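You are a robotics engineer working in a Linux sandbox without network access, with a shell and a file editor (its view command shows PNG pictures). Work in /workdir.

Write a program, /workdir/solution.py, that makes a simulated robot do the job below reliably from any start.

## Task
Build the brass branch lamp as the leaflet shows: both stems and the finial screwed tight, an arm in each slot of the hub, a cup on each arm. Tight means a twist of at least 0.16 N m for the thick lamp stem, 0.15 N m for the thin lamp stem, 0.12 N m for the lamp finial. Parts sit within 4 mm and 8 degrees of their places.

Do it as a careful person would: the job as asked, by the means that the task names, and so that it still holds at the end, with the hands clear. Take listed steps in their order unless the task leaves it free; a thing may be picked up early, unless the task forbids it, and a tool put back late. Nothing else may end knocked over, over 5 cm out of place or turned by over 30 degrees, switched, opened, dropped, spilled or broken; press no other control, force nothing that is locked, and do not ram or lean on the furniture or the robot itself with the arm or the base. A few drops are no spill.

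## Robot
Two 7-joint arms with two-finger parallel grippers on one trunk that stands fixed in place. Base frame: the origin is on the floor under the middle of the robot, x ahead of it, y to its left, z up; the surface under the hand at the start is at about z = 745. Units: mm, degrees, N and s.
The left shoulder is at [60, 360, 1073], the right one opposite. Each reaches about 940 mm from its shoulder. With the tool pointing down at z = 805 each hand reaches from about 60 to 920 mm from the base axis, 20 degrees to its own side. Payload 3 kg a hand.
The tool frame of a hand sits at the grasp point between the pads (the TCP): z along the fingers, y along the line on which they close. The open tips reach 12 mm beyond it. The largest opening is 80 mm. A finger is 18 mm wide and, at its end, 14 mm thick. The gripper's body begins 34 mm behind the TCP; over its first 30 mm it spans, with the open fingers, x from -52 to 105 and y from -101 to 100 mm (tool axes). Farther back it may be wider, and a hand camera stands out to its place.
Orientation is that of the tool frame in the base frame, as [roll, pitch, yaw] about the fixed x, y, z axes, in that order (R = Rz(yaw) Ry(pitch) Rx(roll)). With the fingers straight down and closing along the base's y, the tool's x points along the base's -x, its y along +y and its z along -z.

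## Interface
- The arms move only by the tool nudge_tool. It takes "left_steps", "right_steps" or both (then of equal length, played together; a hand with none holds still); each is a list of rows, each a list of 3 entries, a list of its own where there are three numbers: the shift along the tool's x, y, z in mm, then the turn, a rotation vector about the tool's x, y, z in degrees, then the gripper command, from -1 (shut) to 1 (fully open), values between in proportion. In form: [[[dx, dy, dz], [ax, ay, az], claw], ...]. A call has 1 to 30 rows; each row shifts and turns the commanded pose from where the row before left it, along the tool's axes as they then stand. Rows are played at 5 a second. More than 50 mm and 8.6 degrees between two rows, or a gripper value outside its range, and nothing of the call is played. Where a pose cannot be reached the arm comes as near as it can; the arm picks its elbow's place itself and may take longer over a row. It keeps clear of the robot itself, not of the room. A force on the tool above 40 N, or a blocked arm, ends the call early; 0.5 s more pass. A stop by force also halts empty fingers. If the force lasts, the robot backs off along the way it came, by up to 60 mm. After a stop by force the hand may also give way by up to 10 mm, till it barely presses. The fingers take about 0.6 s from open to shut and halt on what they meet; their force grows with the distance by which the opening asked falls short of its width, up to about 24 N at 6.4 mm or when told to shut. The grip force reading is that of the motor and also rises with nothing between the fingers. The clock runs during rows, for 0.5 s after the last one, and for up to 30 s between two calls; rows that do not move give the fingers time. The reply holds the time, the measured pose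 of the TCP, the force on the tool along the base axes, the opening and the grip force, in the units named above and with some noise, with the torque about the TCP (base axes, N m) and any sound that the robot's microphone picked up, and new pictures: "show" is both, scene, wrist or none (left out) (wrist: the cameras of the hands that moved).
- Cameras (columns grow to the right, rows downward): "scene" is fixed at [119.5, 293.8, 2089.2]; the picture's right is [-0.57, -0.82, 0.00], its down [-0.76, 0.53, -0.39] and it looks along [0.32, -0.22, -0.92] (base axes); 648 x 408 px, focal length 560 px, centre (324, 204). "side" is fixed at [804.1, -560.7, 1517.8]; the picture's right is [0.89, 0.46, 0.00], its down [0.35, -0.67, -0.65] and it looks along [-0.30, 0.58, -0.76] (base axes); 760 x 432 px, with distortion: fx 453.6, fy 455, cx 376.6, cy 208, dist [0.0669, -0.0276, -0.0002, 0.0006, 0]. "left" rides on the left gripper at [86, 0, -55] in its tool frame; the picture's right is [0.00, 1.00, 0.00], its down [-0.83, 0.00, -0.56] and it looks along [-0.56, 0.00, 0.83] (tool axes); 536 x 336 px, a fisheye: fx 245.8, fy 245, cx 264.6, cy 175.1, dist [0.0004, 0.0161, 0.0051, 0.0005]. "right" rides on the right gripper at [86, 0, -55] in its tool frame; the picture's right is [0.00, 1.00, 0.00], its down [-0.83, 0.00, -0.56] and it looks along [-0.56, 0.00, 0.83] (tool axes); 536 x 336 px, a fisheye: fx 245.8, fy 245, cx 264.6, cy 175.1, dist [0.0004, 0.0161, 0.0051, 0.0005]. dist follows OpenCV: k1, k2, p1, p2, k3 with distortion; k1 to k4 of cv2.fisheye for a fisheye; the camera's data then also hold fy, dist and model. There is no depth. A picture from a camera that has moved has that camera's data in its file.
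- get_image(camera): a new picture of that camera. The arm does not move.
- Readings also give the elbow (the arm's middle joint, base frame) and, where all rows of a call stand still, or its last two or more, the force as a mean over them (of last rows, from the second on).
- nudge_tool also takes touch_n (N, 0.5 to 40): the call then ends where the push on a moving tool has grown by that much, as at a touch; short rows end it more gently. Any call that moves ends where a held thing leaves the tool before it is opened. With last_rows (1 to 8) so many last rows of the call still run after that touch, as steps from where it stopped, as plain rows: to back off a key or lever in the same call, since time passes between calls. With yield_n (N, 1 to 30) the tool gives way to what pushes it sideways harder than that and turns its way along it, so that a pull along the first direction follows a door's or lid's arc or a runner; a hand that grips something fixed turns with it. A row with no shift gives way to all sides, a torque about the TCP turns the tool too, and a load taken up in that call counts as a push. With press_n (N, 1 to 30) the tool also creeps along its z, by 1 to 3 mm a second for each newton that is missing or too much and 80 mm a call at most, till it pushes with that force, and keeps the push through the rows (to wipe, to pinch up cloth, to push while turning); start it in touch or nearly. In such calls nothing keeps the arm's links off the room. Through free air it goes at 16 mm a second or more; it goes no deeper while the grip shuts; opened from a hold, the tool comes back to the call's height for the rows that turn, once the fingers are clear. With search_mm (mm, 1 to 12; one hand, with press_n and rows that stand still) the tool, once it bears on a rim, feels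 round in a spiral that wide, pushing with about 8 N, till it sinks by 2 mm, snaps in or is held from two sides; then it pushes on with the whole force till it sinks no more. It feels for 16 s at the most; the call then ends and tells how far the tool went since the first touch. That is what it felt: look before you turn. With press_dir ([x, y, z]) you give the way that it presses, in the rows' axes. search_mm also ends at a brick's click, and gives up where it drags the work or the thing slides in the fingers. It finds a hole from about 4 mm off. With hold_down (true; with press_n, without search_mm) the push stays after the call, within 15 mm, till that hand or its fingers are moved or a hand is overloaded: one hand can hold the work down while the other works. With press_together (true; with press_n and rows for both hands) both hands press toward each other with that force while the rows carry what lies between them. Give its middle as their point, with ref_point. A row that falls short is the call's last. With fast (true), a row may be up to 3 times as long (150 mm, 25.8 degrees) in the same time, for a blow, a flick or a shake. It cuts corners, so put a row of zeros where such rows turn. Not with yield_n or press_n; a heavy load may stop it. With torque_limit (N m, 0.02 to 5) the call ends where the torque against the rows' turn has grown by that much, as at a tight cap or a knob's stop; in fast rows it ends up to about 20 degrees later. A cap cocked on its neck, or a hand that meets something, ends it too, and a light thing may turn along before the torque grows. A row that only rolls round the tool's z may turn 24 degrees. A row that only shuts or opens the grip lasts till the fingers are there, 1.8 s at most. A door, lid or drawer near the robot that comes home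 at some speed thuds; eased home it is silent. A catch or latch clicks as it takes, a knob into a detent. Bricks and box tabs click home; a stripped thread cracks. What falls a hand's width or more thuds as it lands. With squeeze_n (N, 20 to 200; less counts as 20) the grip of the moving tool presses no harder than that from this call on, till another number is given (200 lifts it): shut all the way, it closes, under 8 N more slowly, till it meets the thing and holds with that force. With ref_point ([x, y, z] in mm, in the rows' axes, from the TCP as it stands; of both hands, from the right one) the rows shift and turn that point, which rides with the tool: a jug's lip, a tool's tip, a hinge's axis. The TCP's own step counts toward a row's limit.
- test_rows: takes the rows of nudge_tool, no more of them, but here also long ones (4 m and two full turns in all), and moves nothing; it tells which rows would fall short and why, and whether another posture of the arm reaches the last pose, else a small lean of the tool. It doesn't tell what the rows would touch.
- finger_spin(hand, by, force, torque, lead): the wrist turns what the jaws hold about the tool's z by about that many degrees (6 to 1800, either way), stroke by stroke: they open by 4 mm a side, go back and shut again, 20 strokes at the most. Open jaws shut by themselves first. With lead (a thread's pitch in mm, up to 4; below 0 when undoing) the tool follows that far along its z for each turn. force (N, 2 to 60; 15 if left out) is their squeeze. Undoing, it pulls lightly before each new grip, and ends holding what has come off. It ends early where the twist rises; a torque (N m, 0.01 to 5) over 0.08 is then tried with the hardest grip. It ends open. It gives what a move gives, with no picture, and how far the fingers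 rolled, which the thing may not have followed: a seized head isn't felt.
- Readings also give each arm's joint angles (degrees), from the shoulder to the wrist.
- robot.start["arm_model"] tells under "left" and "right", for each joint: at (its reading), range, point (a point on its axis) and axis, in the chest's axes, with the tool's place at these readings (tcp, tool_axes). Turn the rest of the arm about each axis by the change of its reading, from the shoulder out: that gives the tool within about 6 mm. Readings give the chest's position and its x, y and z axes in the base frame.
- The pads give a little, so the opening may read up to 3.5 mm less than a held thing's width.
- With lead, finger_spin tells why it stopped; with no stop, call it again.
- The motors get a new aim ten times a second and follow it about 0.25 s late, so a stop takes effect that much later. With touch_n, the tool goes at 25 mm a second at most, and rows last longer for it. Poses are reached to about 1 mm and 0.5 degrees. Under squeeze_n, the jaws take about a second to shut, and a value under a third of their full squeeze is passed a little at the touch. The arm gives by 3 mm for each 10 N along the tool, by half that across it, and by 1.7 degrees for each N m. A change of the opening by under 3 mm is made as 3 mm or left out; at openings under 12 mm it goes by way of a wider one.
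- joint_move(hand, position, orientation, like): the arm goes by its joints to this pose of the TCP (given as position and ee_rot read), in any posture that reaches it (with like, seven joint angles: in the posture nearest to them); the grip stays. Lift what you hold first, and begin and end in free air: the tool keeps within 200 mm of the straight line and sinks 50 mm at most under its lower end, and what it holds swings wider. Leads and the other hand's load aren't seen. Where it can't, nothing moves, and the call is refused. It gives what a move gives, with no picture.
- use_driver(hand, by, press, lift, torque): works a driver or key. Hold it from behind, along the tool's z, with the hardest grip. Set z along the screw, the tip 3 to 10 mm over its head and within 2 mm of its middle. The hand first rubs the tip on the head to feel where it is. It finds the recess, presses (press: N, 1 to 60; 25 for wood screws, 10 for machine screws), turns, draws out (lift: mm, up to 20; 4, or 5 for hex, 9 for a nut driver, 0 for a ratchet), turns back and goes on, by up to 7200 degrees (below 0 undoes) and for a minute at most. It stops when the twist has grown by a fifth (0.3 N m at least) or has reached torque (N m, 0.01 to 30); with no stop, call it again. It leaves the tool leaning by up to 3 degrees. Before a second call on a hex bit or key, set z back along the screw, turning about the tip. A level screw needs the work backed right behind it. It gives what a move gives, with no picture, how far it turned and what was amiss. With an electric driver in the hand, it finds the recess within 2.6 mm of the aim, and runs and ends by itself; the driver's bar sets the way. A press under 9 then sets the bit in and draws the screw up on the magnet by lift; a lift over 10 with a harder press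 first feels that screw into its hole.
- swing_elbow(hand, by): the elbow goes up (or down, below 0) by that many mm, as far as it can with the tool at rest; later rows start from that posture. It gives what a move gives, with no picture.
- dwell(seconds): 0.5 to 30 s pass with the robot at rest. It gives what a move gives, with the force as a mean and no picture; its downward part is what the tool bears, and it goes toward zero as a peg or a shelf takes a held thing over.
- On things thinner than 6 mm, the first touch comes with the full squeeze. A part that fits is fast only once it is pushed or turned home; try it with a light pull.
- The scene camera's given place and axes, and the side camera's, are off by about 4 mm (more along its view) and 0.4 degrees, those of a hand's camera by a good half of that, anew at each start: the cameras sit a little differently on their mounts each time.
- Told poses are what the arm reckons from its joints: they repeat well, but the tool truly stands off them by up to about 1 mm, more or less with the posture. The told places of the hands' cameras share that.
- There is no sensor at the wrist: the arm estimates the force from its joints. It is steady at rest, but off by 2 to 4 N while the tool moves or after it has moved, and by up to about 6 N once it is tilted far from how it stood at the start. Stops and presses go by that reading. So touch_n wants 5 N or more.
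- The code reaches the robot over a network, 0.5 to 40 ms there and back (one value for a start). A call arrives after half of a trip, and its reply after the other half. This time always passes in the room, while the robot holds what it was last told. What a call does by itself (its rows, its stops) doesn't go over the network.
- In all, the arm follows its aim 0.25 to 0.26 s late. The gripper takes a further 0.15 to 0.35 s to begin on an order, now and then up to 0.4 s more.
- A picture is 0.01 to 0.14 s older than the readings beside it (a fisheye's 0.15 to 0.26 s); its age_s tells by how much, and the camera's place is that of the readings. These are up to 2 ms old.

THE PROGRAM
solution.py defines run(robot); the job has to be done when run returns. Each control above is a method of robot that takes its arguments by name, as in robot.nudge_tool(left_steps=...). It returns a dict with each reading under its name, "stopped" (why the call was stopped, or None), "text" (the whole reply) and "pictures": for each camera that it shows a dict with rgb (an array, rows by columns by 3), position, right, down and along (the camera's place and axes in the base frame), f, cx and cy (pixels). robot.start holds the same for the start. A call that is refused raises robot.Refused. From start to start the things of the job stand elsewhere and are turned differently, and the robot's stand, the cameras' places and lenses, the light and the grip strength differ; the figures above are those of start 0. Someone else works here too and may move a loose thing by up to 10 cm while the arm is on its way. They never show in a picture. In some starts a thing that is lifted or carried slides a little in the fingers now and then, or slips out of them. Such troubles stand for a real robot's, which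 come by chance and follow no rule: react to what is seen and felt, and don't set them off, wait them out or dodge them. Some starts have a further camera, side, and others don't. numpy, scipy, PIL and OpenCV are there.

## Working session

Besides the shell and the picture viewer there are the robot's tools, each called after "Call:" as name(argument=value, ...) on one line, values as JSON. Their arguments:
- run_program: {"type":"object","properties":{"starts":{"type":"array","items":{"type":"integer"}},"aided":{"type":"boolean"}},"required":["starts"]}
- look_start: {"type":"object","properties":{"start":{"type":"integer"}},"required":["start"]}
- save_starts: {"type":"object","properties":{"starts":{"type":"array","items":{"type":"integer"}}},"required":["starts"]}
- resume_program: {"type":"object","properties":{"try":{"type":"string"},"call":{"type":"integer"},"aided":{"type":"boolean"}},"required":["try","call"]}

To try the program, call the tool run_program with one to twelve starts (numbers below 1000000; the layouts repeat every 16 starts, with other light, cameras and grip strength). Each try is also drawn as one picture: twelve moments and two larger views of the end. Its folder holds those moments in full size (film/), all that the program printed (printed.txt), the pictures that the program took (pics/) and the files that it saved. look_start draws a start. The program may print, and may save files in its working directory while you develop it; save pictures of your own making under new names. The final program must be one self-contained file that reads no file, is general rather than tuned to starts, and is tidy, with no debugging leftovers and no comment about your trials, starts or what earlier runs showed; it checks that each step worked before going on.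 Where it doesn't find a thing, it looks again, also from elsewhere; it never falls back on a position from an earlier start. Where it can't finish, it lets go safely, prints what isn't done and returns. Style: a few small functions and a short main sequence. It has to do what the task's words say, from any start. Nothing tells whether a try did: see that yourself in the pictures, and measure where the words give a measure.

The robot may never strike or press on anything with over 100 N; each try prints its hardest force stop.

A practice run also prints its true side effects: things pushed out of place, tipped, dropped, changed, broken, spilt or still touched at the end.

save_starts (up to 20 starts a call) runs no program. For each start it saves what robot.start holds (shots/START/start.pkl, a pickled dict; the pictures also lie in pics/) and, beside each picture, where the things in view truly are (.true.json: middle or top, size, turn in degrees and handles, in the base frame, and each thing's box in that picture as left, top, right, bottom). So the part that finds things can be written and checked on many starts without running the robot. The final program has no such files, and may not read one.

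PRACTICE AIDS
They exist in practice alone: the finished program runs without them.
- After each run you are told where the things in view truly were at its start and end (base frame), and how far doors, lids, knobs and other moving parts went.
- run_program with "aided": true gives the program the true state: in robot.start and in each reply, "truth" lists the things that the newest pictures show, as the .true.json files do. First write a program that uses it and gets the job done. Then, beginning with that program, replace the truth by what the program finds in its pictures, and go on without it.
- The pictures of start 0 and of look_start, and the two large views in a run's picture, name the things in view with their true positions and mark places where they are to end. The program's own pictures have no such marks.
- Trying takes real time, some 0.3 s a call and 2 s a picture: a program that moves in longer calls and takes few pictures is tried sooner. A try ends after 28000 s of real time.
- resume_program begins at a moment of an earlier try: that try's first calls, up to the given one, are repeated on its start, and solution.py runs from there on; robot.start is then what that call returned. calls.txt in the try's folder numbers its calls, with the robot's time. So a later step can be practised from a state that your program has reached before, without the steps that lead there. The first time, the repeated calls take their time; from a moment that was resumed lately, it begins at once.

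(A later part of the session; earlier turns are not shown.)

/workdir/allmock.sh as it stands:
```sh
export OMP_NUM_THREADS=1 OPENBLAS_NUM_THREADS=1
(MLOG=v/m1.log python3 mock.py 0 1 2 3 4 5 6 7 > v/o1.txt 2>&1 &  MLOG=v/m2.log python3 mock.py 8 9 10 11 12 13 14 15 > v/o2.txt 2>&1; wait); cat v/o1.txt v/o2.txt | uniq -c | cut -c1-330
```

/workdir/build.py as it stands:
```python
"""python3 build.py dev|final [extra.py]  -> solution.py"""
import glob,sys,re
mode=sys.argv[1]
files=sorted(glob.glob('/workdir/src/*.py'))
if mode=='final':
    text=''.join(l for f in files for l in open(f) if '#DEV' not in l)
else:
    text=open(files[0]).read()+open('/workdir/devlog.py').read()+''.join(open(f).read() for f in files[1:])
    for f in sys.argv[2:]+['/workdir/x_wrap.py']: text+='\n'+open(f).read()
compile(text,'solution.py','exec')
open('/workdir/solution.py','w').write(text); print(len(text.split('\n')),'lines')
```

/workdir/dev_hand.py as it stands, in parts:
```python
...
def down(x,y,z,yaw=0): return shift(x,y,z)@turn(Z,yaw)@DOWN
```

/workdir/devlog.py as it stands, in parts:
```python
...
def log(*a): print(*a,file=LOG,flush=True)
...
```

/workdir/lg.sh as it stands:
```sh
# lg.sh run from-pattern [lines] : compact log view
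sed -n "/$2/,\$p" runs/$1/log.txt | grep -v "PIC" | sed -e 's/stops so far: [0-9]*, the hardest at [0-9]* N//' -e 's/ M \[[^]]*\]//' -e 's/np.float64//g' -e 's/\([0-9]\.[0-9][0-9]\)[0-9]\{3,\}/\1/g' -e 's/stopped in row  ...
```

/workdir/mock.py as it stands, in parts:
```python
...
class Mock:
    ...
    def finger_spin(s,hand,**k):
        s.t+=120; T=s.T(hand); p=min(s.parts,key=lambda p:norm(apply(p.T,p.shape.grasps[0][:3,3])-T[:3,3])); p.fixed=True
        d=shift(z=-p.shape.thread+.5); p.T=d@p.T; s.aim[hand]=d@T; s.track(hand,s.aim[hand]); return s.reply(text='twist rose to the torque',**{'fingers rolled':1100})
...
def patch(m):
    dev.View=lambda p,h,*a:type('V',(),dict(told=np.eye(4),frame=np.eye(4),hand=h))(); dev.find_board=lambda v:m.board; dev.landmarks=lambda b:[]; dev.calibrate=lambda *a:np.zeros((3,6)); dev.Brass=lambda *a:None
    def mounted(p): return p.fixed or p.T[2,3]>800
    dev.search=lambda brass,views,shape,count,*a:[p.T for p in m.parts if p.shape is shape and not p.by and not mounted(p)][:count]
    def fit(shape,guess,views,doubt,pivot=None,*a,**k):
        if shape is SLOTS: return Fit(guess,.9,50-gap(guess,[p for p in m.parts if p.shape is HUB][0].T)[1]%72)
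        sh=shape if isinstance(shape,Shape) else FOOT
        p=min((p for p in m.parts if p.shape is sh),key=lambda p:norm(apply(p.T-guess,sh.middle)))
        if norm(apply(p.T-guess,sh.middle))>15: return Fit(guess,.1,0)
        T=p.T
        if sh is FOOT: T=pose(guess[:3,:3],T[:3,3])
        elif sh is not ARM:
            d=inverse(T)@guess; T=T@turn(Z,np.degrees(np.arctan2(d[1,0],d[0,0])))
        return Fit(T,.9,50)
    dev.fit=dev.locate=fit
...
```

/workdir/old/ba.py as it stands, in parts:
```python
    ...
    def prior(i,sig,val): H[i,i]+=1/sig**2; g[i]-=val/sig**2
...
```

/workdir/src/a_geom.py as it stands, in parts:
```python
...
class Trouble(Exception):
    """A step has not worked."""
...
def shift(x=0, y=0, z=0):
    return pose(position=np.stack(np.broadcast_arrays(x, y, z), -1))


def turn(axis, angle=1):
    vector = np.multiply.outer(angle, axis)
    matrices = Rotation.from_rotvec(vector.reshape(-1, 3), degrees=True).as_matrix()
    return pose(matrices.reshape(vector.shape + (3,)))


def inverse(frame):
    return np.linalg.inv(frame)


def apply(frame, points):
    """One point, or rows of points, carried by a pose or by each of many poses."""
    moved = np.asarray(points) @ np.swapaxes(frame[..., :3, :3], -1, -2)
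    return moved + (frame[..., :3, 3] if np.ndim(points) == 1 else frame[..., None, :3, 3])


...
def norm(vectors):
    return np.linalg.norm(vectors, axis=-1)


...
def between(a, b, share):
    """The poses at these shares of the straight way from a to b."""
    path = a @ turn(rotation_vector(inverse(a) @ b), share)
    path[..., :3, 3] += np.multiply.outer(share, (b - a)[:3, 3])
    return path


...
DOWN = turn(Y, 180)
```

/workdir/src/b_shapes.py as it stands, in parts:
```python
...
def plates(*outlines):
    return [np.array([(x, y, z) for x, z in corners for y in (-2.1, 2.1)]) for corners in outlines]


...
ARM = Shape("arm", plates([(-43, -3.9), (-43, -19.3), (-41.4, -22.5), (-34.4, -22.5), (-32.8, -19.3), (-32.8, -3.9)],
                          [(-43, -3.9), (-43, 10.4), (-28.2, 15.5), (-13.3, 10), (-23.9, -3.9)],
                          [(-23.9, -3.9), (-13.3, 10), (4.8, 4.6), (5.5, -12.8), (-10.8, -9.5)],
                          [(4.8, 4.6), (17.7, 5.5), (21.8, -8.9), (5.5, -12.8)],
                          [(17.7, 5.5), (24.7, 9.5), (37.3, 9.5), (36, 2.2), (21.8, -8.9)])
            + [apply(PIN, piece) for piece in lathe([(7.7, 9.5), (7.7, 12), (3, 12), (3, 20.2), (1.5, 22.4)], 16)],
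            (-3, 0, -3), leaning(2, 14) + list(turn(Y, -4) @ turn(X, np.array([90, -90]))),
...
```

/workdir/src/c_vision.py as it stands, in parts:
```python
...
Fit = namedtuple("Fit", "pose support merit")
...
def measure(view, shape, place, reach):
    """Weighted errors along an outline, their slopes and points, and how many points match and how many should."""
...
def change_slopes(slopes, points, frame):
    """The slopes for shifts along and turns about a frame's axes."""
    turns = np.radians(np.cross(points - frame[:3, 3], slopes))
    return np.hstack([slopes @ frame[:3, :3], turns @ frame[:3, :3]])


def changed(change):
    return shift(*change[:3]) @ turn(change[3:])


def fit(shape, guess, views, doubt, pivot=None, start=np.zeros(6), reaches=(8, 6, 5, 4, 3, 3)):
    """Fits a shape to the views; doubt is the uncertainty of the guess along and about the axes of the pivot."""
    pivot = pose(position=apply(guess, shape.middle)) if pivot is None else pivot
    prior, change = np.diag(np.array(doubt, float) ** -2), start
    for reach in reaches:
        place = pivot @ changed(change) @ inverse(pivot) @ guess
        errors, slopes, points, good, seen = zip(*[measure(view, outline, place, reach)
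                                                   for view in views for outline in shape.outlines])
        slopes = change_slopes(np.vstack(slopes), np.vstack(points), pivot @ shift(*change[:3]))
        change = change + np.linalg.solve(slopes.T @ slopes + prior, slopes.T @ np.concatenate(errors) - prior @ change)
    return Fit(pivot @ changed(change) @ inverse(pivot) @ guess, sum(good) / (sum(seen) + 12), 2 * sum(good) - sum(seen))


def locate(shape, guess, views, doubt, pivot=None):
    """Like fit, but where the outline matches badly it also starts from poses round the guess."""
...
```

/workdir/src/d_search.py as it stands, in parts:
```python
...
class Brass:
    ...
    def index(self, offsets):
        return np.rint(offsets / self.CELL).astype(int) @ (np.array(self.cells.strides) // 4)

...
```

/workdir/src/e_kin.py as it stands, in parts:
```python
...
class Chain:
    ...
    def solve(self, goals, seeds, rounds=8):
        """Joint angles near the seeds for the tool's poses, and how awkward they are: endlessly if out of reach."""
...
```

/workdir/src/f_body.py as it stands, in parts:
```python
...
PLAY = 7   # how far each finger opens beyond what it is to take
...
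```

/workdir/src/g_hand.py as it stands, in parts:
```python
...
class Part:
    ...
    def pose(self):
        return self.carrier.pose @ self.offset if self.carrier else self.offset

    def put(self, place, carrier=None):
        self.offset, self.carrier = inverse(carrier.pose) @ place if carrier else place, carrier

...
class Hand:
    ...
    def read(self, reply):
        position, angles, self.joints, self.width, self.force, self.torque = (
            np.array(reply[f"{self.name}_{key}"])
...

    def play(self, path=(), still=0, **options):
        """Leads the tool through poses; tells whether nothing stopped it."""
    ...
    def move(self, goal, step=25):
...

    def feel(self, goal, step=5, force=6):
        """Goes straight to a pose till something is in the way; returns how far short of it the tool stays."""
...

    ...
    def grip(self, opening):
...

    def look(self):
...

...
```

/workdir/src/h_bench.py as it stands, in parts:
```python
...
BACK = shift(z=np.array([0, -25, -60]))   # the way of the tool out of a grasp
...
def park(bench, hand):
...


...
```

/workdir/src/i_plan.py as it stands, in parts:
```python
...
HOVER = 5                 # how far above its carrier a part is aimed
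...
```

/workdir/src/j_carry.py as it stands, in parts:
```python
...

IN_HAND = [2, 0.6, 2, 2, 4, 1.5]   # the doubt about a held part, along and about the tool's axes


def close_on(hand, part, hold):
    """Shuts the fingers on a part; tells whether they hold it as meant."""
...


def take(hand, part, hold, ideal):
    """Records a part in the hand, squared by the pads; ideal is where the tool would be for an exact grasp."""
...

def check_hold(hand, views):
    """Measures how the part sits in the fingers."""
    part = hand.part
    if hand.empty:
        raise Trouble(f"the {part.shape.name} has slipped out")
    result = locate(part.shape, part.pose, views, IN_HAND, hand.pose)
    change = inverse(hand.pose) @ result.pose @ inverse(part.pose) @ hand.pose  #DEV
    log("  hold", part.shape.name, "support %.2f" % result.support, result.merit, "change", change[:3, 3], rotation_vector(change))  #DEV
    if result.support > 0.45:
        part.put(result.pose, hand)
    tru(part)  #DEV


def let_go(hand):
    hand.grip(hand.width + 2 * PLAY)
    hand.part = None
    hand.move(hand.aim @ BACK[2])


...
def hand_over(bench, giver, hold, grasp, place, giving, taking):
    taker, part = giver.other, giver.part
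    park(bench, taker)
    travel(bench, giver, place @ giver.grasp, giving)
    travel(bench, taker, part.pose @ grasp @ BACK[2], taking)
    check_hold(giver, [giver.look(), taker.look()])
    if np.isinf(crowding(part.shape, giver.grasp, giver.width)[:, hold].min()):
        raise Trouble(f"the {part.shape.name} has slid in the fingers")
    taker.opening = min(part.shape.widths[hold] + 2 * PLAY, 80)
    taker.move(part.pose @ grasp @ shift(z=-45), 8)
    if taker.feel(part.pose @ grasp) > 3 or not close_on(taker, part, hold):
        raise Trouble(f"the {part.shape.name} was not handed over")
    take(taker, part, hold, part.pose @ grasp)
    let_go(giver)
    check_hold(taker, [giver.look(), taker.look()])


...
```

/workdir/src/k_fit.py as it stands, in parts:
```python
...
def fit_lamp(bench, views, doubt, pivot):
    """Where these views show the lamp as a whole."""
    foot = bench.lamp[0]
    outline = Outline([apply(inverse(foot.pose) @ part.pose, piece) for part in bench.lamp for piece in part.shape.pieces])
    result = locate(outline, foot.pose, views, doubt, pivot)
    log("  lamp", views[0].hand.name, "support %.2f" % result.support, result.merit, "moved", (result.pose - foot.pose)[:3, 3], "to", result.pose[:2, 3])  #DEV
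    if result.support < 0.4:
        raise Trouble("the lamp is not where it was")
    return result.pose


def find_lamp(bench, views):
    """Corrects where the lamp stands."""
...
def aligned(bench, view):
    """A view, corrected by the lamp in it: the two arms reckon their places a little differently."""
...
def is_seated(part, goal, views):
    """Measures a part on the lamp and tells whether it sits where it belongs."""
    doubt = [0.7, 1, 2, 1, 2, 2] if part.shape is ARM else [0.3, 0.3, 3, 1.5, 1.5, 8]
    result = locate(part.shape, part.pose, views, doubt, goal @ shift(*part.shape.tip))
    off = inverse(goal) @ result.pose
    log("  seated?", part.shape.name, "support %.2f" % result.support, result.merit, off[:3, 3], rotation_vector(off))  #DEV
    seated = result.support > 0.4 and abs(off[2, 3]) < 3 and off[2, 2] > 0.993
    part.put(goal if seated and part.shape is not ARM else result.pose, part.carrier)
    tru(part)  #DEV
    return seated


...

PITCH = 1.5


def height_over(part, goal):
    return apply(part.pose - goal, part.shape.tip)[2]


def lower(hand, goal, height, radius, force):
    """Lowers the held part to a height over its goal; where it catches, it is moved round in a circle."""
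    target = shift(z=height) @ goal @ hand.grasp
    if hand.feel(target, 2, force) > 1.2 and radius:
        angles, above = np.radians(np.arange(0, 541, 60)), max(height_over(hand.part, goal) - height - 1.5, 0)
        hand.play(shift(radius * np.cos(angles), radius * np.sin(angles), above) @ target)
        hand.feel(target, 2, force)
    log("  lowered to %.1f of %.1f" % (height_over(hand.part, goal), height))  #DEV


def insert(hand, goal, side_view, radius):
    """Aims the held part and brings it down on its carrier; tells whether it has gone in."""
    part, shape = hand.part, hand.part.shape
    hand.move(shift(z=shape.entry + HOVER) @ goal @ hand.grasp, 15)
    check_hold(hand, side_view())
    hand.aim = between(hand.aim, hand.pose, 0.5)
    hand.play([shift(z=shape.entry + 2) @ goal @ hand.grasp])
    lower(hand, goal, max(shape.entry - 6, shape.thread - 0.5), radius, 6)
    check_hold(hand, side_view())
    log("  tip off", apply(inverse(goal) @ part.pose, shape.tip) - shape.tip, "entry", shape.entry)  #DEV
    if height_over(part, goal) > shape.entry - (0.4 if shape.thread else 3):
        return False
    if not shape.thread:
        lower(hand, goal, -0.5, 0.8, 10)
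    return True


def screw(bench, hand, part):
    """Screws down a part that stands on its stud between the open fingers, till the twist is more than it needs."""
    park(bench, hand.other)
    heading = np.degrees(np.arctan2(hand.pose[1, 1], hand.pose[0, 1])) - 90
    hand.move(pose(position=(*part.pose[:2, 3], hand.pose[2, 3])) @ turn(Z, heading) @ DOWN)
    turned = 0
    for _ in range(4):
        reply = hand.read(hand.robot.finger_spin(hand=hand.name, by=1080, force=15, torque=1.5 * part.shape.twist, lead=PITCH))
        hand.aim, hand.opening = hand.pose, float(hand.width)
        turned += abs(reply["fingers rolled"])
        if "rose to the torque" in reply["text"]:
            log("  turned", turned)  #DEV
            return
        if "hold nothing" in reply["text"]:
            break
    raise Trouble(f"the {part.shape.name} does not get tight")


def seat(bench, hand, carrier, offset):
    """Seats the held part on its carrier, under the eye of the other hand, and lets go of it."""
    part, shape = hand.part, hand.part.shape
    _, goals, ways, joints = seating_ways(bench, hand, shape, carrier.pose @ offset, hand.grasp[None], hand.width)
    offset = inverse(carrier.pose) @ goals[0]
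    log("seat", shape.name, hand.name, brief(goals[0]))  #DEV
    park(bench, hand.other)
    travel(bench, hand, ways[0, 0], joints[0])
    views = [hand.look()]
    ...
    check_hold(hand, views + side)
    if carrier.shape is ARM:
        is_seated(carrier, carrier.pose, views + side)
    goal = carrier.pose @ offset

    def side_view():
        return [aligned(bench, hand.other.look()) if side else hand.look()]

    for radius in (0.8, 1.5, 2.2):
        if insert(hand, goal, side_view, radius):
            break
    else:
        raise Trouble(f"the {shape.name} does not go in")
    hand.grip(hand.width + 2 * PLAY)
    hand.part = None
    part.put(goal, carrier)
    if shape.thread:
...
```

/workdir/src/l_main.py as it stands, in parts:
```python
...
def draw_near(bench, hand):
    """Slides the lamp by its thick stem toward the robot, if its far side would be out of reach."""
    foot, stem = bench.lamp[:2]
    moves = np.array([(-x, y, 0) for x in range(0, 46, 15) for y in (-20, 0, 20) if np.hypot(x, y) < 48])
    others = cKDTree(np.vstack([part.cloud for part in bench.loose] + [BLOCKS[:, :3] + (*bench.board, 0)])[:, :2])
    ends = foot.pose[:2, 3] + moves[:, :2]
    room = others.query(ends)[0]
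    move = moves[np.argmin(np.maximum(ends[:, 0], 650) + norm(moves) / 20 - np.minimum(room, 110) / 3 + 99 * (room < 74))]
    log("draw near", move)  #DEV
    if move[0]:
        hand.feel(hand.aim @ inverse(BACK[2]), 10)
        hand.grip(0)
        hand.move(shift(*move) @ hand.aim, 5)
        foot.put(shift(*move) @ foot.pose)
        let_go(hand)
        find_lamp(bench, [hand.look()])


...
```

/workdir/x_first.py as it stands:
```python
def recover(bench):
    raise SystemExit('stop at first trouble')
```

View /workdir/v/a.png

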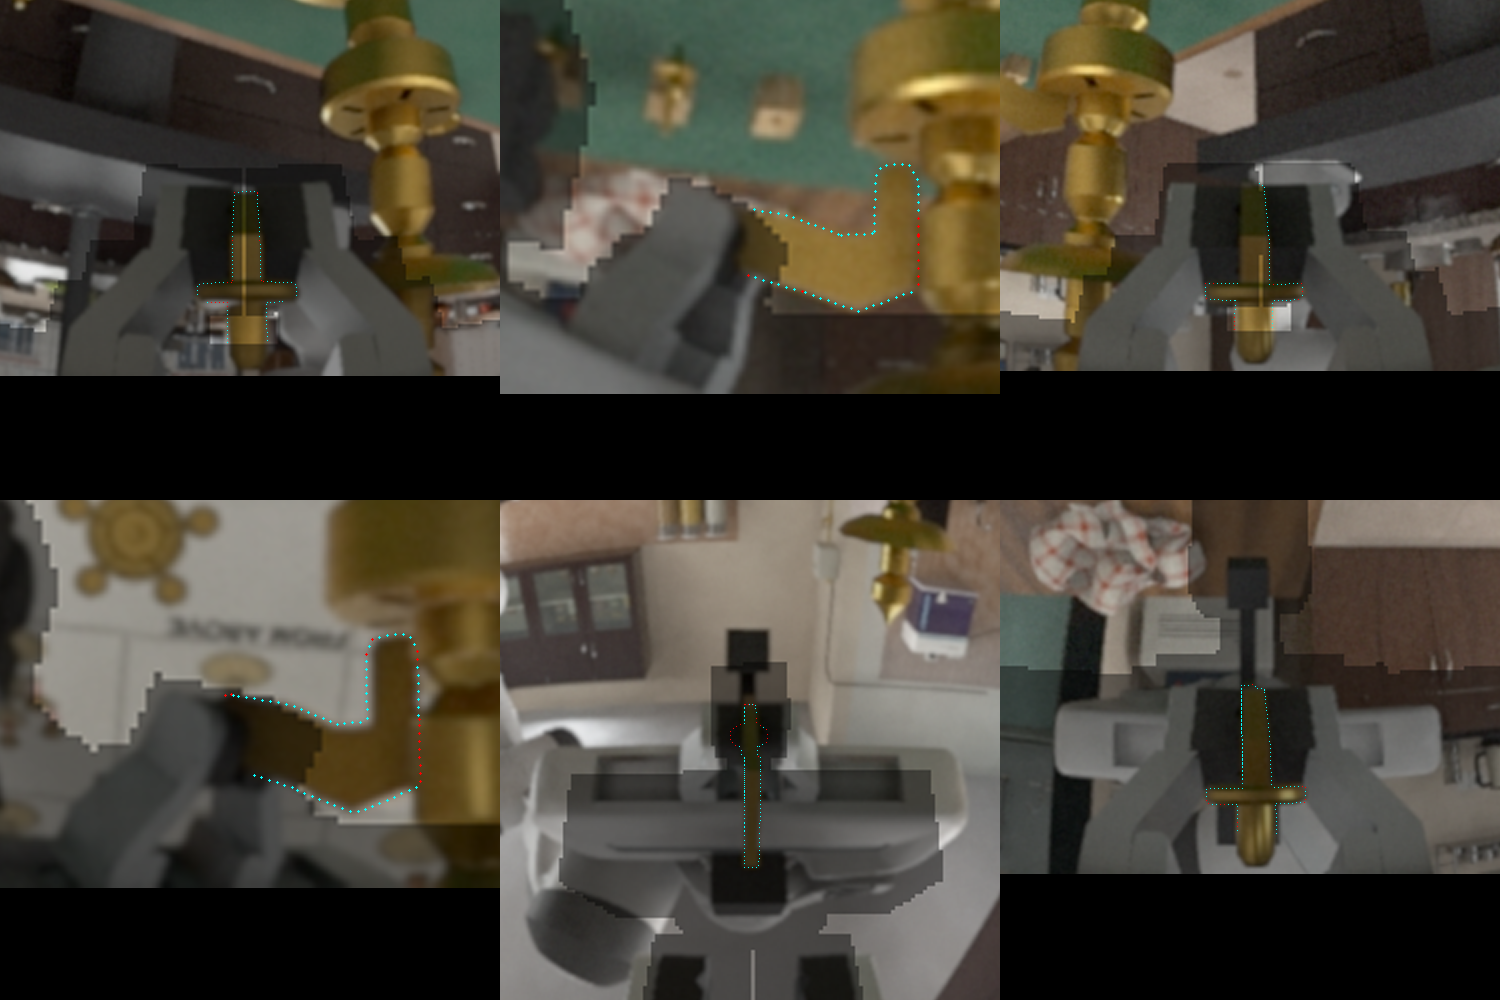

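```bash
cd /workdir && python3 - <<'EOF'
p='src/c_vision.py'; s=open(p).read()
old=s[s.index("    prior, change = np.diag(np.array(doubt, float) ** -2), start"):s.index("    return Fit(pivot @ changed")]
new='''    prior, change = np.diag(np.array([*doubt, 0.3]) ** -2), start   # the last unknown is by how much the shape looks too fat
    for reach in reaches:
        place = pivot @ changed(change) @ inverse(pivot) @ guess
        errors, slopes, points, good, seen = zip(*[measure(view, outline, place, reach)
                                                   for view in views for outline in shape.outlines])
        slopes = np.vstack(slopes)
        slopes = np.c_[change_slopes(slopes, np.vstack(points), pivot @ shift(*change[:3])), norm(slopes)]
        change = change + np.linalg.solve(slopes.T @ slopes + prior, slopes.T @ np.concatenate(errors) - prior[:, :6] @ change)[:6]
'''
s=s.replace(old,new); open(p,'w').write(s)
EOF
python3 t10.py; cp src/b_shapes.py v/b.bak; sed -i 's/(7.7, 9.5), (7.7, 12)/(8, 9.5), (8, 12)/' src/b_shapes.py; echo; python3 t10.py;  sed -i 's/for y in (-2.1, 2.1)/for y in (-2, 2)/' src/b_shapes.py; echo; python3 t10.py
```

```text
242 0.8317757009345794 83 [-3.7   0.91  0.22] [ 2.   -1.51 -0.47]
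248 0.8309859154929577 59 [-0.02  0.14  0.47] [ 0.56  0.78 -0.44]
309 0.7619047619047619 78 [-0.89  0.01 -1.53] [-0.46  0.21 -0.26]
314 0.7261904761904762 50 [ 0.05  0.15 -1.38] [ 0.68 -0.51 -0.48]
303 0.7872340425531915 93 [ 1.15 -0.15  2.98] [ 0.57 -1.87 -0.08]
304 0.8707865168539326 144 [-1.05 -0.13 -0.72] [ 0.83  0.41 -0.57]

242 0.831858407079646 87 [-4.3   0.94 -0.2 ] [ 1.9 -2.1 -0.5]
248 0.8309859154929577 59 [-0.02  0.14  0.47] [ 0.56  0.78 -0.44]
309 0.696969696969697 64 [-0.74  0.06 -1.54] [-0.48  0.18 -0.33]
314 0.7261904761904762 50 [ 0.05  0.15 -1.38] [ 0.68 -0.51 -0.48]
303 0.7943262411347518 95 [ 0.81 -0.17  2.48] [ 0.46 -1.73 -0.12]
304 0.8397790055248618 135 [-0.69 -0.12 -0.6 ] [ 0.84  0.62 -0.56]

242 0.8137254901960784 76 [-4.29  0.79 -0.17] [ 1.75 -2.09 -0.3 ]
248 0.8309859154929577 59 [0.01 0.14 0.42] [ 0.51  0.88 -0.44]
309 0.7230769230769231 70 [-0.59  0.12 -1.4 ] [-0.46  0.43 -0.42]
314 0.7469879518072289 53 [ 0.08  0.16 -1.28] [ 0.7  -0.59 -0.55]
303 0.7898550724637681 92 [ 0.95 -0.2   2.64] [ 0.45 -1.77 -0.15]
304 0.796875 88 [-0.66 -0.13 -0.55] [ 0.71  0.66 -0.74]
```

```bash
cd /workdir && cp v/b.bak src/b_shapes.py && python3 - <<'EOF'
p='src/j_carry.py'; s=open(p).read()
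s=s.replace('''IN_HAND = [2, 0.6, 2, 2, 4, 1.5]   # the doubt about a held part, along and about the tool's axes


''','')
s=s.replace('''    result = locate(part.shape, part.pose, views, IN_HAND, hand.pose)
''','''    alone = all(view.hand is hand for view in views)   # its own camera cannot tell a shift toward itself
    result = locate(part.shape, part.pose, views, [0.4 if alone else 2, 0.6, 2.5, 2, 4, 1.5], hand.pose)
''')
open(p,'w').write(s)

p='src/k_fit.py'; s=open(p).read()
a=s.index('PITCH = 1.5'); b=s.index('def screw(')
s=s[:a]+'''PITCH = 1.5
SWEEP = np.array([(x, y * way, 0) for x, way in ((0, 1), (0.6, -1), (-0.6, 1)) for y in (1, 0, -1)] + [(0, 0, 0)])


def height_over(part, goal):
    return apply(part.pose - goal, part.shape.tip)[2]


def rocked(shape, place, angle):
    """A part's pose, turned about its tip so that the outer end of an arm comes up."""
    return place @ shift(*shape.tip) @ turn(Y, -angle) @ shift(*-shape.tip)


def insert(hand, goal, side_view, radius):
    """Aims the held part and feels for the way onto its carrier; tells whether it has gone in."""
    part, shape = hand.part, hand.part.shape
    aim = rocked(shape, goal, 2 * (shape is ARM))   # an arm jams if its outer end hangs down
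    hand.move(aim @ shift(4 * (shape is ARM), 0, shape.entry + HOVER) @ hand.grasp, 15)
    check_hold(hand, side_view())
    hand.aim = between(hand.aim, hand.pose, 0.5)
    hand.play([shift(z=shape.entry + 2) @ aim @ hand.grasp])
    target = shift(z=max(shape.entry - 6, shape.thread - 0.5)) @ aim @ hand.grasp
    short = hand.feel(target, 2)
    if short > 1.2:
        hand.play(shift(*(radius * SWEEP @ goal[:3, :3].T + max(short - 1.5, 0) * Z).T) @ target)
        hand.feel(target, 2)
    log("  short %.1f, then at %.1f" % (short, height_over(part, goal)))  #DEV
    check_hold(hand, side_view())
    log("  tip off", apply(inverse(goal) @ part.pose, shape.tip) - shape.tip, "entry", shape.entry)  #DEV
    return height_over(part, goal) < shape.entry - (0.4 if shape.thread else 3)


def press_home(hand, goal):
    """Pushes a part that has gone in the rest of the way down, and rocks it where it jams."""
    part = hand.part
    for _ in range(3 if part.shape is ARM else 1):
        if hand.feel(shift(z=-height_over(part, goal) - 1) @ hand.aim, 2, 9) < 2:
            break
        hand.play([rocked(part.shape, part.pose, 2.5) @ hand.grasp])
    log("  pressed to %.1f" % height_over(part, goal))  #DEV


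'''+s[b:]
a=s.index('    for radius in (0.8, 1.5, 2.2):')
s=s[:a]+'''    if not any(insert(hand, goal, side_view, radius) for radius in (1.5, 2.2, 1.2)):
        raise Trouble(f"the {shape.name} does not go in")
    if not (screw(bench, hand, goal) if shape.thread else settle(hand, goal, side_view)):
        bench.loose.append(part)
        raise Trouble(f"the {shape.name} does not sit right")
    part.put(part.pose, carrier)
    bench.lamp.append(part)
    hand.move(hand.aim @ BACK[2])
'''
a=s.index('def screw('); b=s.index('def seat(')
s=s[:a]+'''def settle(hand, goal, side_view):
    """Presses the held part home and lets go, and grips it again while it is seen to stay high; tells whether it sits."""
    part = hand.part
    for attempt in range(3):
        if attempt:
            if not close_on(hand, part, hand.hold):
                break
            hand.part = part
            part.put(part.pose, hand)
            hand.play([rocked(part.shape, part.pose, 3) @ hand.grasp])
        press_home(hand, goal)
        release(hand)
        if is_seated(part, goal, side_view()):
            return True
    return False


def screw(bench, hand, goal):
    """Screws the held part down its stud till the twist is more than it needs; tells whether it is tight and down."""
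    part = release(hand)
    park(bench, hand.other)
    heading = np.degrees(np.arctan2(hand.pose[1, 1], hand.pose[0, 1])) - 90
    hand.move(pose(position=(*goal[:2, 3], hand.pose[2, 3])) @ turn(Z, heading) @ DOWN)
    for _ in range(4):
        reply = hand.read(hand.robot.finger_spin(hand=hand.name, by=1440, force=15, torque=1.5 * part.shape.twist, lead=PITCH))
        hand.aim, hand.opening = hand.pose, float(hand.width)
        tight = "rose to the torque" in reply["text"]
        if tight or "hold nothing" in reply["text"]:
            break
    part.put(goal)
    return is_seated(part, goal, [aligned(bench, hand.look())]) and tight


'''+s[b:]
s=s.replace("part.put(goal if seated and part.shape is not ARM else result.pose, part.carrier)","part.put(goal if seated and part.shape is not ARM else result.pose, part.carrier)")
open(p,'w').write(s)

p='src/j_carry.py'; s=open(p).read()
s=s.replace('''def let_go(hand):
    hand.grip(hand.width + 2 * PLAY)
    hand.part = None
    hand.move(hand.aim @ BACK[2])
''','''def release(hand):
    """Opens the fingers where they are; returns the part that they held."""
    part, hand.part = hand.part, None
    if part:
        part.put(part.pose)
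    hand.grip(hand.width + 2 * PLAY)
    return part


def let_go(hand):
    release(hand)
    hand.move(hand.aim @ BACK[2])
''')
s=s.replace('''    take(taker, part, hold, part.pose @ grasp)
    let_go(giver)
''','''    ideal = part.pose @ grasp
    release(giver)
    take(taker, part, hold, ideal)
    giver.move(giver.aim @ BACK[2])
''')
open(p,'w').write(s)
EOF
grep -n "IN_HAND" src/* ; grep -n "def is_seated" -A12 src/k_fit.py
```

```text
36:def is_seated(part, goal, views):
37-    """Measures a part on the lamp and tells whether it sits where it belongs."""
38-    doubt = [0.7, 1, 2, 1, 2, 2] if part.shape is ARM else [0.3, 0.3, 3, 1.5, 1.5, 8]
39-    result = locate(part.shape, part.pose, views, doubt, goal @ shift(*part.shape.tip))
40-    off = inverse(goal) @ result.pose
41-    log("  seated?", part.shape.name, "support %.2f" % result.support, result.merit, off[:3, 3], rotation_vector(off))  #DEV
42-    seated = result.support > 0.4 and abs(off[2, 3]) < 3 and off[2, 2] > 0.993
43-    part.put(goal if seated and part.shape is not ARM else result.pose, part.carrier)
44-    tru(part)  #DEV
45-    return seated
46-
47-
48-def look_at_lamp(bench):
```

```bash
cd /workdir && for r in 018_start3 018_start5 018_start11 018_start13; do echo $r; grep -B1 "  width" runs/$r/log.txt | grep -o " w [0-9.]* [0-9.]*" | head -4 | tr '\n' ';'; echo; grep "fingers rolled" runs/$r/log.txt | sed 's/.* F \[[^]]*\]//; s/q \[[^]]*\]//; s/stops so far.*N//' | cut -c1-170; done
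```

```text
018_start3
 w 32.6 32.1; w 33.4 32.0; w 59.5 32.3; w 24.3 31.4;
 M [-0.24, 0.09, 0.09] w 51.5 0.0   the twist at the wrist rose to the torque asked for fingers rolled: 1.0 | strokes: 2
 M [-0.26, -0.03, -0.03] w 34.5 0.1   the twist at the wrist rose to the torque asked for  | fingers rolled: 512.0 | strokes: 5
018_start5
 w 32.8 36.7;
018_start11
 w 33.2 36.9; w 59.7 36.8; w 21.3 37.1; w 16.3 36.6;
 M [-0.29, -0.28, -0.01] w 51.5 0.1   the twist at the wrist rose to the torque asked for fingers rolled: 0.0 | strokes: 2
 M [0.03, 0.19, -0.02] w 34.4 0.1   the twist at the wrist rose to the torque asked for fingers rolled: 339.0 | strokes: 4
 M [0.15, 0.28, -0.16] w 0.0 28.3   the jaws are shut, and hold nothing fingers rolled: 0.0 | strokes: 0
018_start13
 w 32.5 43.1; w 33.3 42.8; w 59.7 43.0; w 24.1 42.8;
 M [0.33, 0.02, -0.07] w 51.6 0.1   the twist at the wrist rose to the torque asked for fingers rolled: 10.0 | strokes: 2
 M [0.26, -0.23, -0.04] w 34.5 0.0   the twist at the wrist rose to the torque asked for fingers rolled: 401.0 | strokes: 5
 M [0.08, 0.1, -0.03] w 0.0 33.2   the jaws are shut, and hold nothing fingers rolled: 0.0 | strokes: 0
```

```bash
cd /workdir && python3 - <<'EOF'
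p='src/k_fit.py'; s=open(p).read()
s=s.replace("PITCH = 1.5\n","")
a=s.index('def settle('); b=s.index('def seat(')
s=s[:a]+'''def settle(hand, goal, side_view):
    """Presses the held part home and lets go, and grips it again while it is seen to stay high; tells whether it sits."""
    part = hand.part
    for attempt in range(3):
        press_home(hand, goal)
        release(hand)
        if is_seated(part, goal, side_view()):
            return True
        if attempt == 2 or not close_on(hand, part, hand.hold):
            return False
        hand.part = part
        part.put(part.pose, hand)
        hand.play([rocked(part.shape, part.pose, 3 * (part.shape is ARM)) @ hand.grasp])


def screw(bench, hand, goal):
    """Screws the held part down its stud; tells whether, after some turns, the twist rose above what it needs."""
    part, turned = release(hand), 0
    park(bench, hand.other)
    heading = np.degrees(np.arctan2(hand.pose[1, 1], hand.pose[0, 1])) - 90
    hand.move(pose(position=(*goal[:2, 3], hand.pose[2, 3])) @ turn(Z, heading) @ DOWN)
    for margin in (1.5, 1.5, 1.5, 1.25, 1.1):   # a weak grip slips before the larger margin is reached
        reply = hand.read(hand.robot.finger_spin(hand=hand.name, by=1440, force=15, torque=margin * part.shape.twist, lead=1.25))
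        hand.aim, hand.opening = hand.pose, float(hand.width)
        turned += abs(reply["fingers rolled"])
        if "rose to the torque" in reply["text"] and turned > 600:
            part.put(goal)
            return True
        if "hold nothing" in reply["text"]:
            break
    return False


'''+s[b:]
a=s.index('    if not (screw(bench')
s=s[:a]+'''    seated = screw(bench, hand, goal) if shape.thread else settle(hand, goal, side_view)
    part.put(part.pose, carrier if seated else None)
    (bench.lamp if seated else bench.loose).append(part)
    let_go(hand)
    if not seated:
        raise Trouble(f"the {shape.name} does not sit right")
'''
open(p,'w').write(s)
p='src/j_carry.py'; s=open(p).read()
s=s.replace('''        part.put(part.pose)
    hand.grip(hand.width + 2 * PLAY)
    return part
''','''        part.put(part.pose)
    if hand.opening < 1:
        hand.grip(hand.width + 2 * PLAY)
    return part
''')
open(p,'w').write(s)
p='src/l_main.py'; s=open(p).read()
s=s.replace('''        let_go(hand)
        find_lamp(bench, [hand.look()])
''','''        let_go(hand)
''')
s=s.replace('''    foot, stem = bench.lamp[:2]
''','''    foot = bench.lamp[0]
''')
open(p,'w').write(s)
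EOF
sed -i 's/dev.View=lambda p,h,\*a:/dev.View=lambda p,h,*a:/' mock.py; python3 mock.py 3; python3 build.py dev x_resume.py x_first.py
```

```text
--- start 3 [571.  79.]
mounted 16
   sim 1071 s, calls 534, pics 160, real 30 s {(415, 'l', 'dish'): -1.5}
1541 lines
```

```bash
cd /workdir && python3 mkresume.py 024_start11:230 018_start3:157 018_start13:150 && python3 build.py dev x_resume.py x_first.py; (bash allmock.sh > v/allmock.txt 2>&1 &)
```

```text
1541 lines
```

Call:
resume_program(try="024_start11", call=230, aided=true)

```text
start 11: the program ran to its end; ended at 818 s after 176 calls; force stops 0; side effects: none; picture: runs/025_start11/film.png
truly, at the start (base frame, mm): slotted lamp hub middle [718.0, -152.0, 764.0], turned -67.0 degrees; lamp arm middle [513.0, 274.0, 756.0], turned 84.0 degrees; lamp arm middle [540.0, 214.0, 767.0], turned -133.0 degrees; lamp arm middle [518.0, 143.0, 756.0], turned -4.0 degrees; lamp arm middle [716.0, 227.0, 776.0], turned -90.0 degrees; lamp arm middle [771.0, 227.0, 776.0], turned -90.0 degrees; wick cup middle [523.0, -169.0, 766.0], turned 80.0 degrees; wick cup middle [654.0, -304.0, 766.0], turned -161.0 degrees; wick cup middle [762.0, -234.0, 766.0], turned -127.0 degrees; wick cup middle [567.0, -323.0, 766.0], turned 65.0 degrees; wick cup middle [752.0, -315.0, 766.0], turned 125.0 degrees; top dish middle [596.0, 366.0, 765.0], turned -111.0 degrees; thick lamp stem middle [571.0, -101.0, 798.0], turned -90.0 degrees; thin lamp stem middle [631.0, -161.0, 800.0], turned -90.0 degrees; lamp finial middle [612.0, -92.0, 765.0], turned 39.0 degrees; lamp foot middle [691.0, 29.0, 773.0], turned -90.0 degrees
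truly, at the end (base frame, mm): slotted lamp hub middle [647.0, 26.0, 856.0], turned -168.0 degrees; lamp arm middle [513.0, 274.0, 756.0], turned 84.0 degrees; lamp arm middle [689.0, -12.0, 870.0], turned -42.0 degrees; lamp arm middle [696.0, 54.0, 870.0], turned 30.0 degrees; lamp arm middle [635.0, 81.0, 870.0], turned 102.0 degrees; lamp arm middle [624.0, -26.0, 870.0], turned -114.0 degrees; wick cup middle [523.0, -169.0, 766.0], turned 80.0 degrees; wick cup middle [654.0, -304.0, 766.0], turned -161.0 degrees; wick cup middle [762.0, -234.0, 766.0], turned -127.0 degrees; wick cup middle [567.0, -323.0, 766.0], turned 65.0 degrees; wick cup middle [752.0, -315.0, 766.0], turned 125.0 degrees; top dish middle [647.0, 26.0, 941.0], turned -176.0 degrees; thick lamp stem middle [647.0, 26.0, 830.0], turned -25.0 degrees; thin lamp stem middle [647.0, 26.0, 914.0], turned -28.0 degrees; lamp finial middle [647.0, 26.0, 977.0], turned -117.0 degrees; lamp foot middle [647.0, 26.0, 773.0], turned -141.0 degrees
arm: the arm does not sit right
ENDED SystemExit('stop at first trouble')
```

```bash
cd /workdir; r=$(ls runs | tail -1); echo $r; S=1 W=150 bash lg.sh $r "RESUME" 400 | grep -v "^ File\|^ *\^\|~~\|  *lamp \|width\|peek\|^ arm \[\|^ cup \["
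```

```text
025_start11
RESUME 230 562.0 563.0
 slots [((0.02) (-33.7)) ((0.55) (-0.3)) ((0.56) (-0.2)) ((0.56) (-0.1)) ((0.56) (0.0)) ((0.03) (23.8))]
 hub [647.4 25.7 845. ] yaw 29.7 tilt 0.0 | middle-truth [0.4 -0.3 -0.2] true yaw -168.0 tilt 0
fetch arm [690.3 -13.4 870.9] yaw -42.3 tilt 0.0 direct [array([inf inf inf inf inf]) array([2.3 1.6 1.1 1.3 3.3])]
pick arm right hold 6 cost 36.3 [539.8 213.4 766.9] yaw -132.5 tilt 14.0
 see support 0.82 moved ((0.33) (0.23))
 short 1.6 low True
 hold arm support 0.73 72 change [-0.1 -0. 0.6] [0.2 1. 0.2]
handover right to hold 11 cost 15.9 [558. 190. 990.] yaw -90.0 tilt 0.0
 hold arm support 0.82 155 change [-0.2 -0.3 -0. ] [0.2 -0.5 0.2]
 hold arm support 0.87 209 change [-0.8 -0.3 -0.1] [0. 0.3 0.1]
handover left to hold 2 cost 5.9 [558. 190. 990.] yaw -90.0 tilt 0.0
 hold arm support 0.90 201 change [0.2 -0.6 -1.3] [-0.3 -0.2 0.1]
 hold arm support 0.91 206 change [0.2 0.3 -0.4] [0.2 0.4 0. ]
seat arm right [690.3 -13.4 870.9] yaw -42.3 tilt 0.0
 hold arm support 0.78 85 change [-0.1 0.1 -1. ] [-0.3 -2.4 0.4]
 hold arm support 0.78 94 change [1.4 -0. 0.4] [-0. 2. 0.1]
 hold arm support 0.76 54 change [0. -0.1 -0.5] [0.7 -0.4 0.2]
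 short 1.1 then at 12.8
 hold arm support 0.73 45 change [0.1 -0. 0.2] [0.4 0.9 0.1]
 tip off [1.3 0.8 11.9] entry 18.6
 pressed to -0.3
 seated? arm support 0.57 22 [1.5 0.2 -0.1] [0.2 -1.9 -0.7]
fetch arm [635.5 82.3 870.9] yaw 101.7 tilt 0.0 direct [array([2.3 1.6 1.1 0.9 0.8]) array([inf inf inf inf inf])]
pick arm left hold 6 cost 33.7 [716.8 225.6 775.9] yaw -89.9 tilt 1.7
 see support 0.89 moved ((1.10) (0.10))
 short 1.0 low False
 hold arm support 0.72 69 change [-0. -0. -0.9] [-0.1 1. -0.1]
handover left to hold 10 cost 16.6 [558. -70. 990.] yaw 120.0 tilt 0.0
 hold arm support 0.80 128 change [0.8 -0.6 0.4] [0.5 -1. 0.2]
 hold arm support 0.81 185 change [0.7 -0.4 -0.9] [-0.4 -0.1 0.4]
handover right to hold 2 cost 6.2 [558. -190. 990.] yaw 90.0 tilt 0.0
 hold arm support 0.77 158 change [1.2 0.8 0. ] [0.2 -0.5 0. ]
 hold arm support 0.88 186 change [-0.2 0.9 -0.2] [0.2 0.5 0.1]
seat arm left [635.5 82.3 870.9] yaw 101.7 tilt 0.0
 hold arm support 0.79 84 change [-0.1 -0.4 0.2] [-0.5 0.7 -0.8]
 hold arm support 0.82 88 change [-1.3 -0.2 0.7] [0.3 -0. 0.4]
 hold arm support 0.82 60 change [0.7 -0. -0.5] [-0.5 -1.4 0.4]
 short 0.9 then at 13.2
 hold arm support 0.78 54 change [0.3 0. 0. ] [-0.5 -0. -0. ]
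 tip off [0.1 -0.4 13.1] entry 18.6
 pressed to -0.7
 seated? arm support 0.78 44 [0.5 0.3 -0.3] [-0.6 -1.4 0.8]
fetch arm [623.5 -27.8 870.9] yaw -114.3 tilt 0.0 direct [array([4.8 4.8 5.  inf inf]) array([2.5 2.  1.6 1.5 1. ])]
pick arm left hold 6 cost 37.3 [771.7 225.7 775.9] yaw -90.0 tilt 1.8
 see support 0.89 moved ((1.08) (0.15))
 short 0.5 low False
 hold arm support 0.75 78 change [0.1 -0.3 -0.6] [-0.2 0.3 -0.3]
handover left to hold 11 cost 20.1 [558. -70. 990.] yaw 90.0 tilt 0.0
 hold arm support 0.83 159 change [-0.1 0.6 -0.1] [0.6 0.5 0.3]
 hold arm support 0.86 170 change [-1.5 0.2 -0. ] [-0.1 0.6 1.5]
handover right to hold 0 cost 9.2 [558. -70. 990.] yaw 90.0 tilt 0.0
 hold arm support 0.85 162 change [-0.4 -0.2 0.3] [0.1 0.6 -0.3]
 hold arm support 0.84 175 change [-1.1 -0.4 0.4] [0.1 -1. 0.4]
seat arm left [623.5 -27.8 870.9] yaw -114.3 tilt 0.0
 hold arm support 0.73 67 change [-0.1 0.5 1.4] [0.4 1.9 -0.2]
 hold arm support 0.75 70 change [-0.1 0.2 0.1] [-0.1 0.2 -0.5]
 hold arm support 0.81 73 change [0. 0.2 1.2] [0.7 2.6 -1.3]
 short 0.5 then at 12.1
 hold arm support 0.77 56 change [-0.1 0.1 -0.2] [-0.1 0.3 -0.1]
 tip off [-0. -0.2 12. ] entry 18.6
 pressed to -0.3
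 seated? arm support 0.46 9 [-2.9 -0.8 5.5] [0.4 -6.6 0.7]
 pressed to 0.4
 seated? arm support 0.60 20 [-3. -3. 5.5] [0.2 -8.9 -1.9]
 pressed to 0.0
 seated? arm support 0.66 26 [-3.8 -3.7 7.5] [-0.1 -11. -2.1]
TROUBLE the arm does not sit right
Traceback (most recent call last):
SystemExit: stop at first trouble
```

```bash
cd /workdir; W=170 bash lg.sh 025_start11 "seat arm left \[623" 60 | grep -v "^ File\|^ *\^\|~~"; ls runs/025_start11/pics/*.png | tail -8; grep CHECKP runs/025_start11/log.txt
```

```text
seat arm left [623.5 -27.8 870.9] yaw -114.3 tilt 0.0
 travel right vias 0 checked 1 cost 121 ends [36. 99.]
 #380 r t786.9 [486.6 -420.4 1071.2] [-179.9 -0.2 145.4] F [-0.7 2.4 -1.5] w 18.0 0.0 
 travel left vias 1 checked 21 cost 254 ends [41. 31.9]
 #381 l t788.3 [488.2 -56.7 1101.8] [179.8 19.5 89.6] F [0.9 -1.7 0.9] w 4.0 36.7 
 #382 l t792.8 [666.3 -78.5 938.2] [180.0 19.0 -114.0] F [3.7 -1.4 0.1] w 4.0 37.3 
 lamp left support 0.74 125 moved [-0.4 0.1 -0. ] to [646.9 25.2]
 hold arm support 0.73 67 change [-0.1 0.5 1.4] [0.4 1.9 -0.2]
 arm [672.3 -64.9 935.3] yaw -114.4 tilt 2.0 | middle-truth [1. 1.6 -1.9] true yaw -114.0 tilt 0
 #384 r t794.8 [486.9 -420.2 1070.8] [-179.9 -0.2 145.3] F [-1.1 1.6 0. ] w 80.0 0.1 
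 hold arm support 0.75 70 change [-0.1 0.2 0.1] [-0.1 0.2 -0.5]
 arm [672.2 -64.7 935.2] yaw -113.9 tilt 2.2 | middle-truth [0.8 1.8 -1.9] true yaw -114.0 tilt 0
 #385 l t797.9 [615.4 -43.4 899.1] [179.6 19.2 -114.2] F [1.1 -0.2 -0.5] w 4.0 37.3 
 hold arm support 0.81 73 change [0. 0.2 1.2] [0.7 2.6 -1.3]
 arm [620.9 -29.2 894.3] yaw -113.0 tilt 4.7 | middle-truth [0.6 2.3 -2.8] true yaw -114.0 tilt 0
 #387 l t799.3 [617.9 -41.7 896.6] [178.2 21.7 -116.1] F [0.8 -1.1 1.3] w 4.0 36.9 
 #388 l t800.6 [617.6 -41.1 888.4] [178.2 21.7 -116.1] F [1.2 -1. 0. ] w 4.0 37.0 
 short 0.5 then at 12.1
 hold arm support 0.77 56 change [-0.1 0.1 -0.2] [-0.1 0.3 -0.1]
 arm [623.3 -26.8 884.5] yaw -114.1 tilt 2.3 | middle-truth [-0. 1.7 -2.7] true yaw -116.0 tilt 3
 tip off [-0. -0.2 12. ] entry 18.6
 #390 l t803.3 [617.7 -40.4 880.2] [178.1 21.9 -115.7] F [-0.1 0.1 3.9] w 4.0 37.0 TOUCH7
 #391 l t804.7 [617.8 -40.5 879.9] [178.3 22.0 -115.6] F [0.4 0.5 2.4] w 4.0 36.5 TOUCH3
 #392 l t805.5 [617.8 -40. 881.9] [178.2 19.2 -116.1] F [1. 1. 0.1] w 4.0 37.1 
 #393 l t806.6 [617.4 -39.6 878.2] [178.3 19.3 -116.0] F [1.4 1.6 1.6] w 4.0 36.7 
 pressed to -0.3
 #394 l t807.7 [618.2 -40.3 877.4] [178.3 19.3 -116.6] F [3.3 0.7 1.4] w 18.0 0.1 
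 seated? arm support 0.46 9 [-2.9 -0.8 5.5] [0.4 -6.6 0.7]
 arm [623.5 -24.7 876.4] yaw -113.6 tilt 6.6 | middle-truth [0.1 2.7 5.2] true yaw -114.0 tilt 2
 #396 l t809.6 [617.3 -39.8 877.1] [178.2 19.3 -116.2] F [1.3 1.7 1.2] w 3.7 36.9 
 width 3.7 nominal 4.2
 #397 l t810.3 [617.1 -39.2 878.6] [178.2 16.7 -116.5] F [2.7 0. -1.6] w 3.7 36.9 
 #398 l t811.0 [617.4 -39.4 878.6] [178.3 16.6 -116.4] F [1.8 1.1 2.6] w 3.7 36.8 
 pressed to 0.4
 #399 l t812.1 [618.2 -39.6 877.9] [178.1 16.2 -117.0] F [3.5 1. 0.5] w 17.7 0.0 
 seated? arm support 0.60 20 [-3. -3. 5.5] [0.2 -8.9 -1.9]
 arm [621.5 -23.7 876.4] yaw -116.2 tilt 8.9 | middle-truth [-1.8 3.8 6.1] true yaw -114.0 tilt 1
 #401 l t814.0 [617.3 -39.2 878.1] [178.2 16.1 -116.6] F [1.6 2.1 0.8] w 3.7 36.9 
 width 3.7 nominal 4.2
 #402 l t814.8 [617.1 -38.6 879.4] [178.4 14.7 -117.0] F [0. 1. -1.7] w 3.7 36.6 
 #403 l t815.5 [617.1 -38.6 879.4] [178.3 14.7 -117.0] F [0.3 0.8 -0.6] w 3.7 36.7 
 pressed to 0.0
 #404 l t816.4 [616.8 -41.1 879.9] [178.4 13.2 -117.4] F [1.2 -3.6 0.4] w 17.7 0.1 
 seated? arm support 0.66 26 [-3.8 -3.7 7.5] [-0.1 -11. -2.1]
 arm [621.2 -22.7 878.4] yaw -116.4 tilt 11.0 | middle-truth [-2.1 4.7 8. ] true yaw -114.0 tilt 1
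 #406 l t818.3 [613.3 -50.4 937.4] [178.2 12.8 -117.3] F [2.6 -1.5 0.2] w 17.7 0.1 
TROUBLE the arm does not sit right
Traceback (most recent call last):
runs/025_start11/pics/425_right.png
runs/025_start11/pics/426_left.png
runs/025_start11/pics/430_left.png
runs/025_start11/pics/433_left.png
runs/025_start11/pics/436_left.png
runs/025_start11/pics/442_left.png
runs/025_start11/pics/447_left.png
runs/025_start11/pics/452_left.png
CHECKPOINT call 290 lamp 8
CHECKPOINT call 344 lamp 9
```

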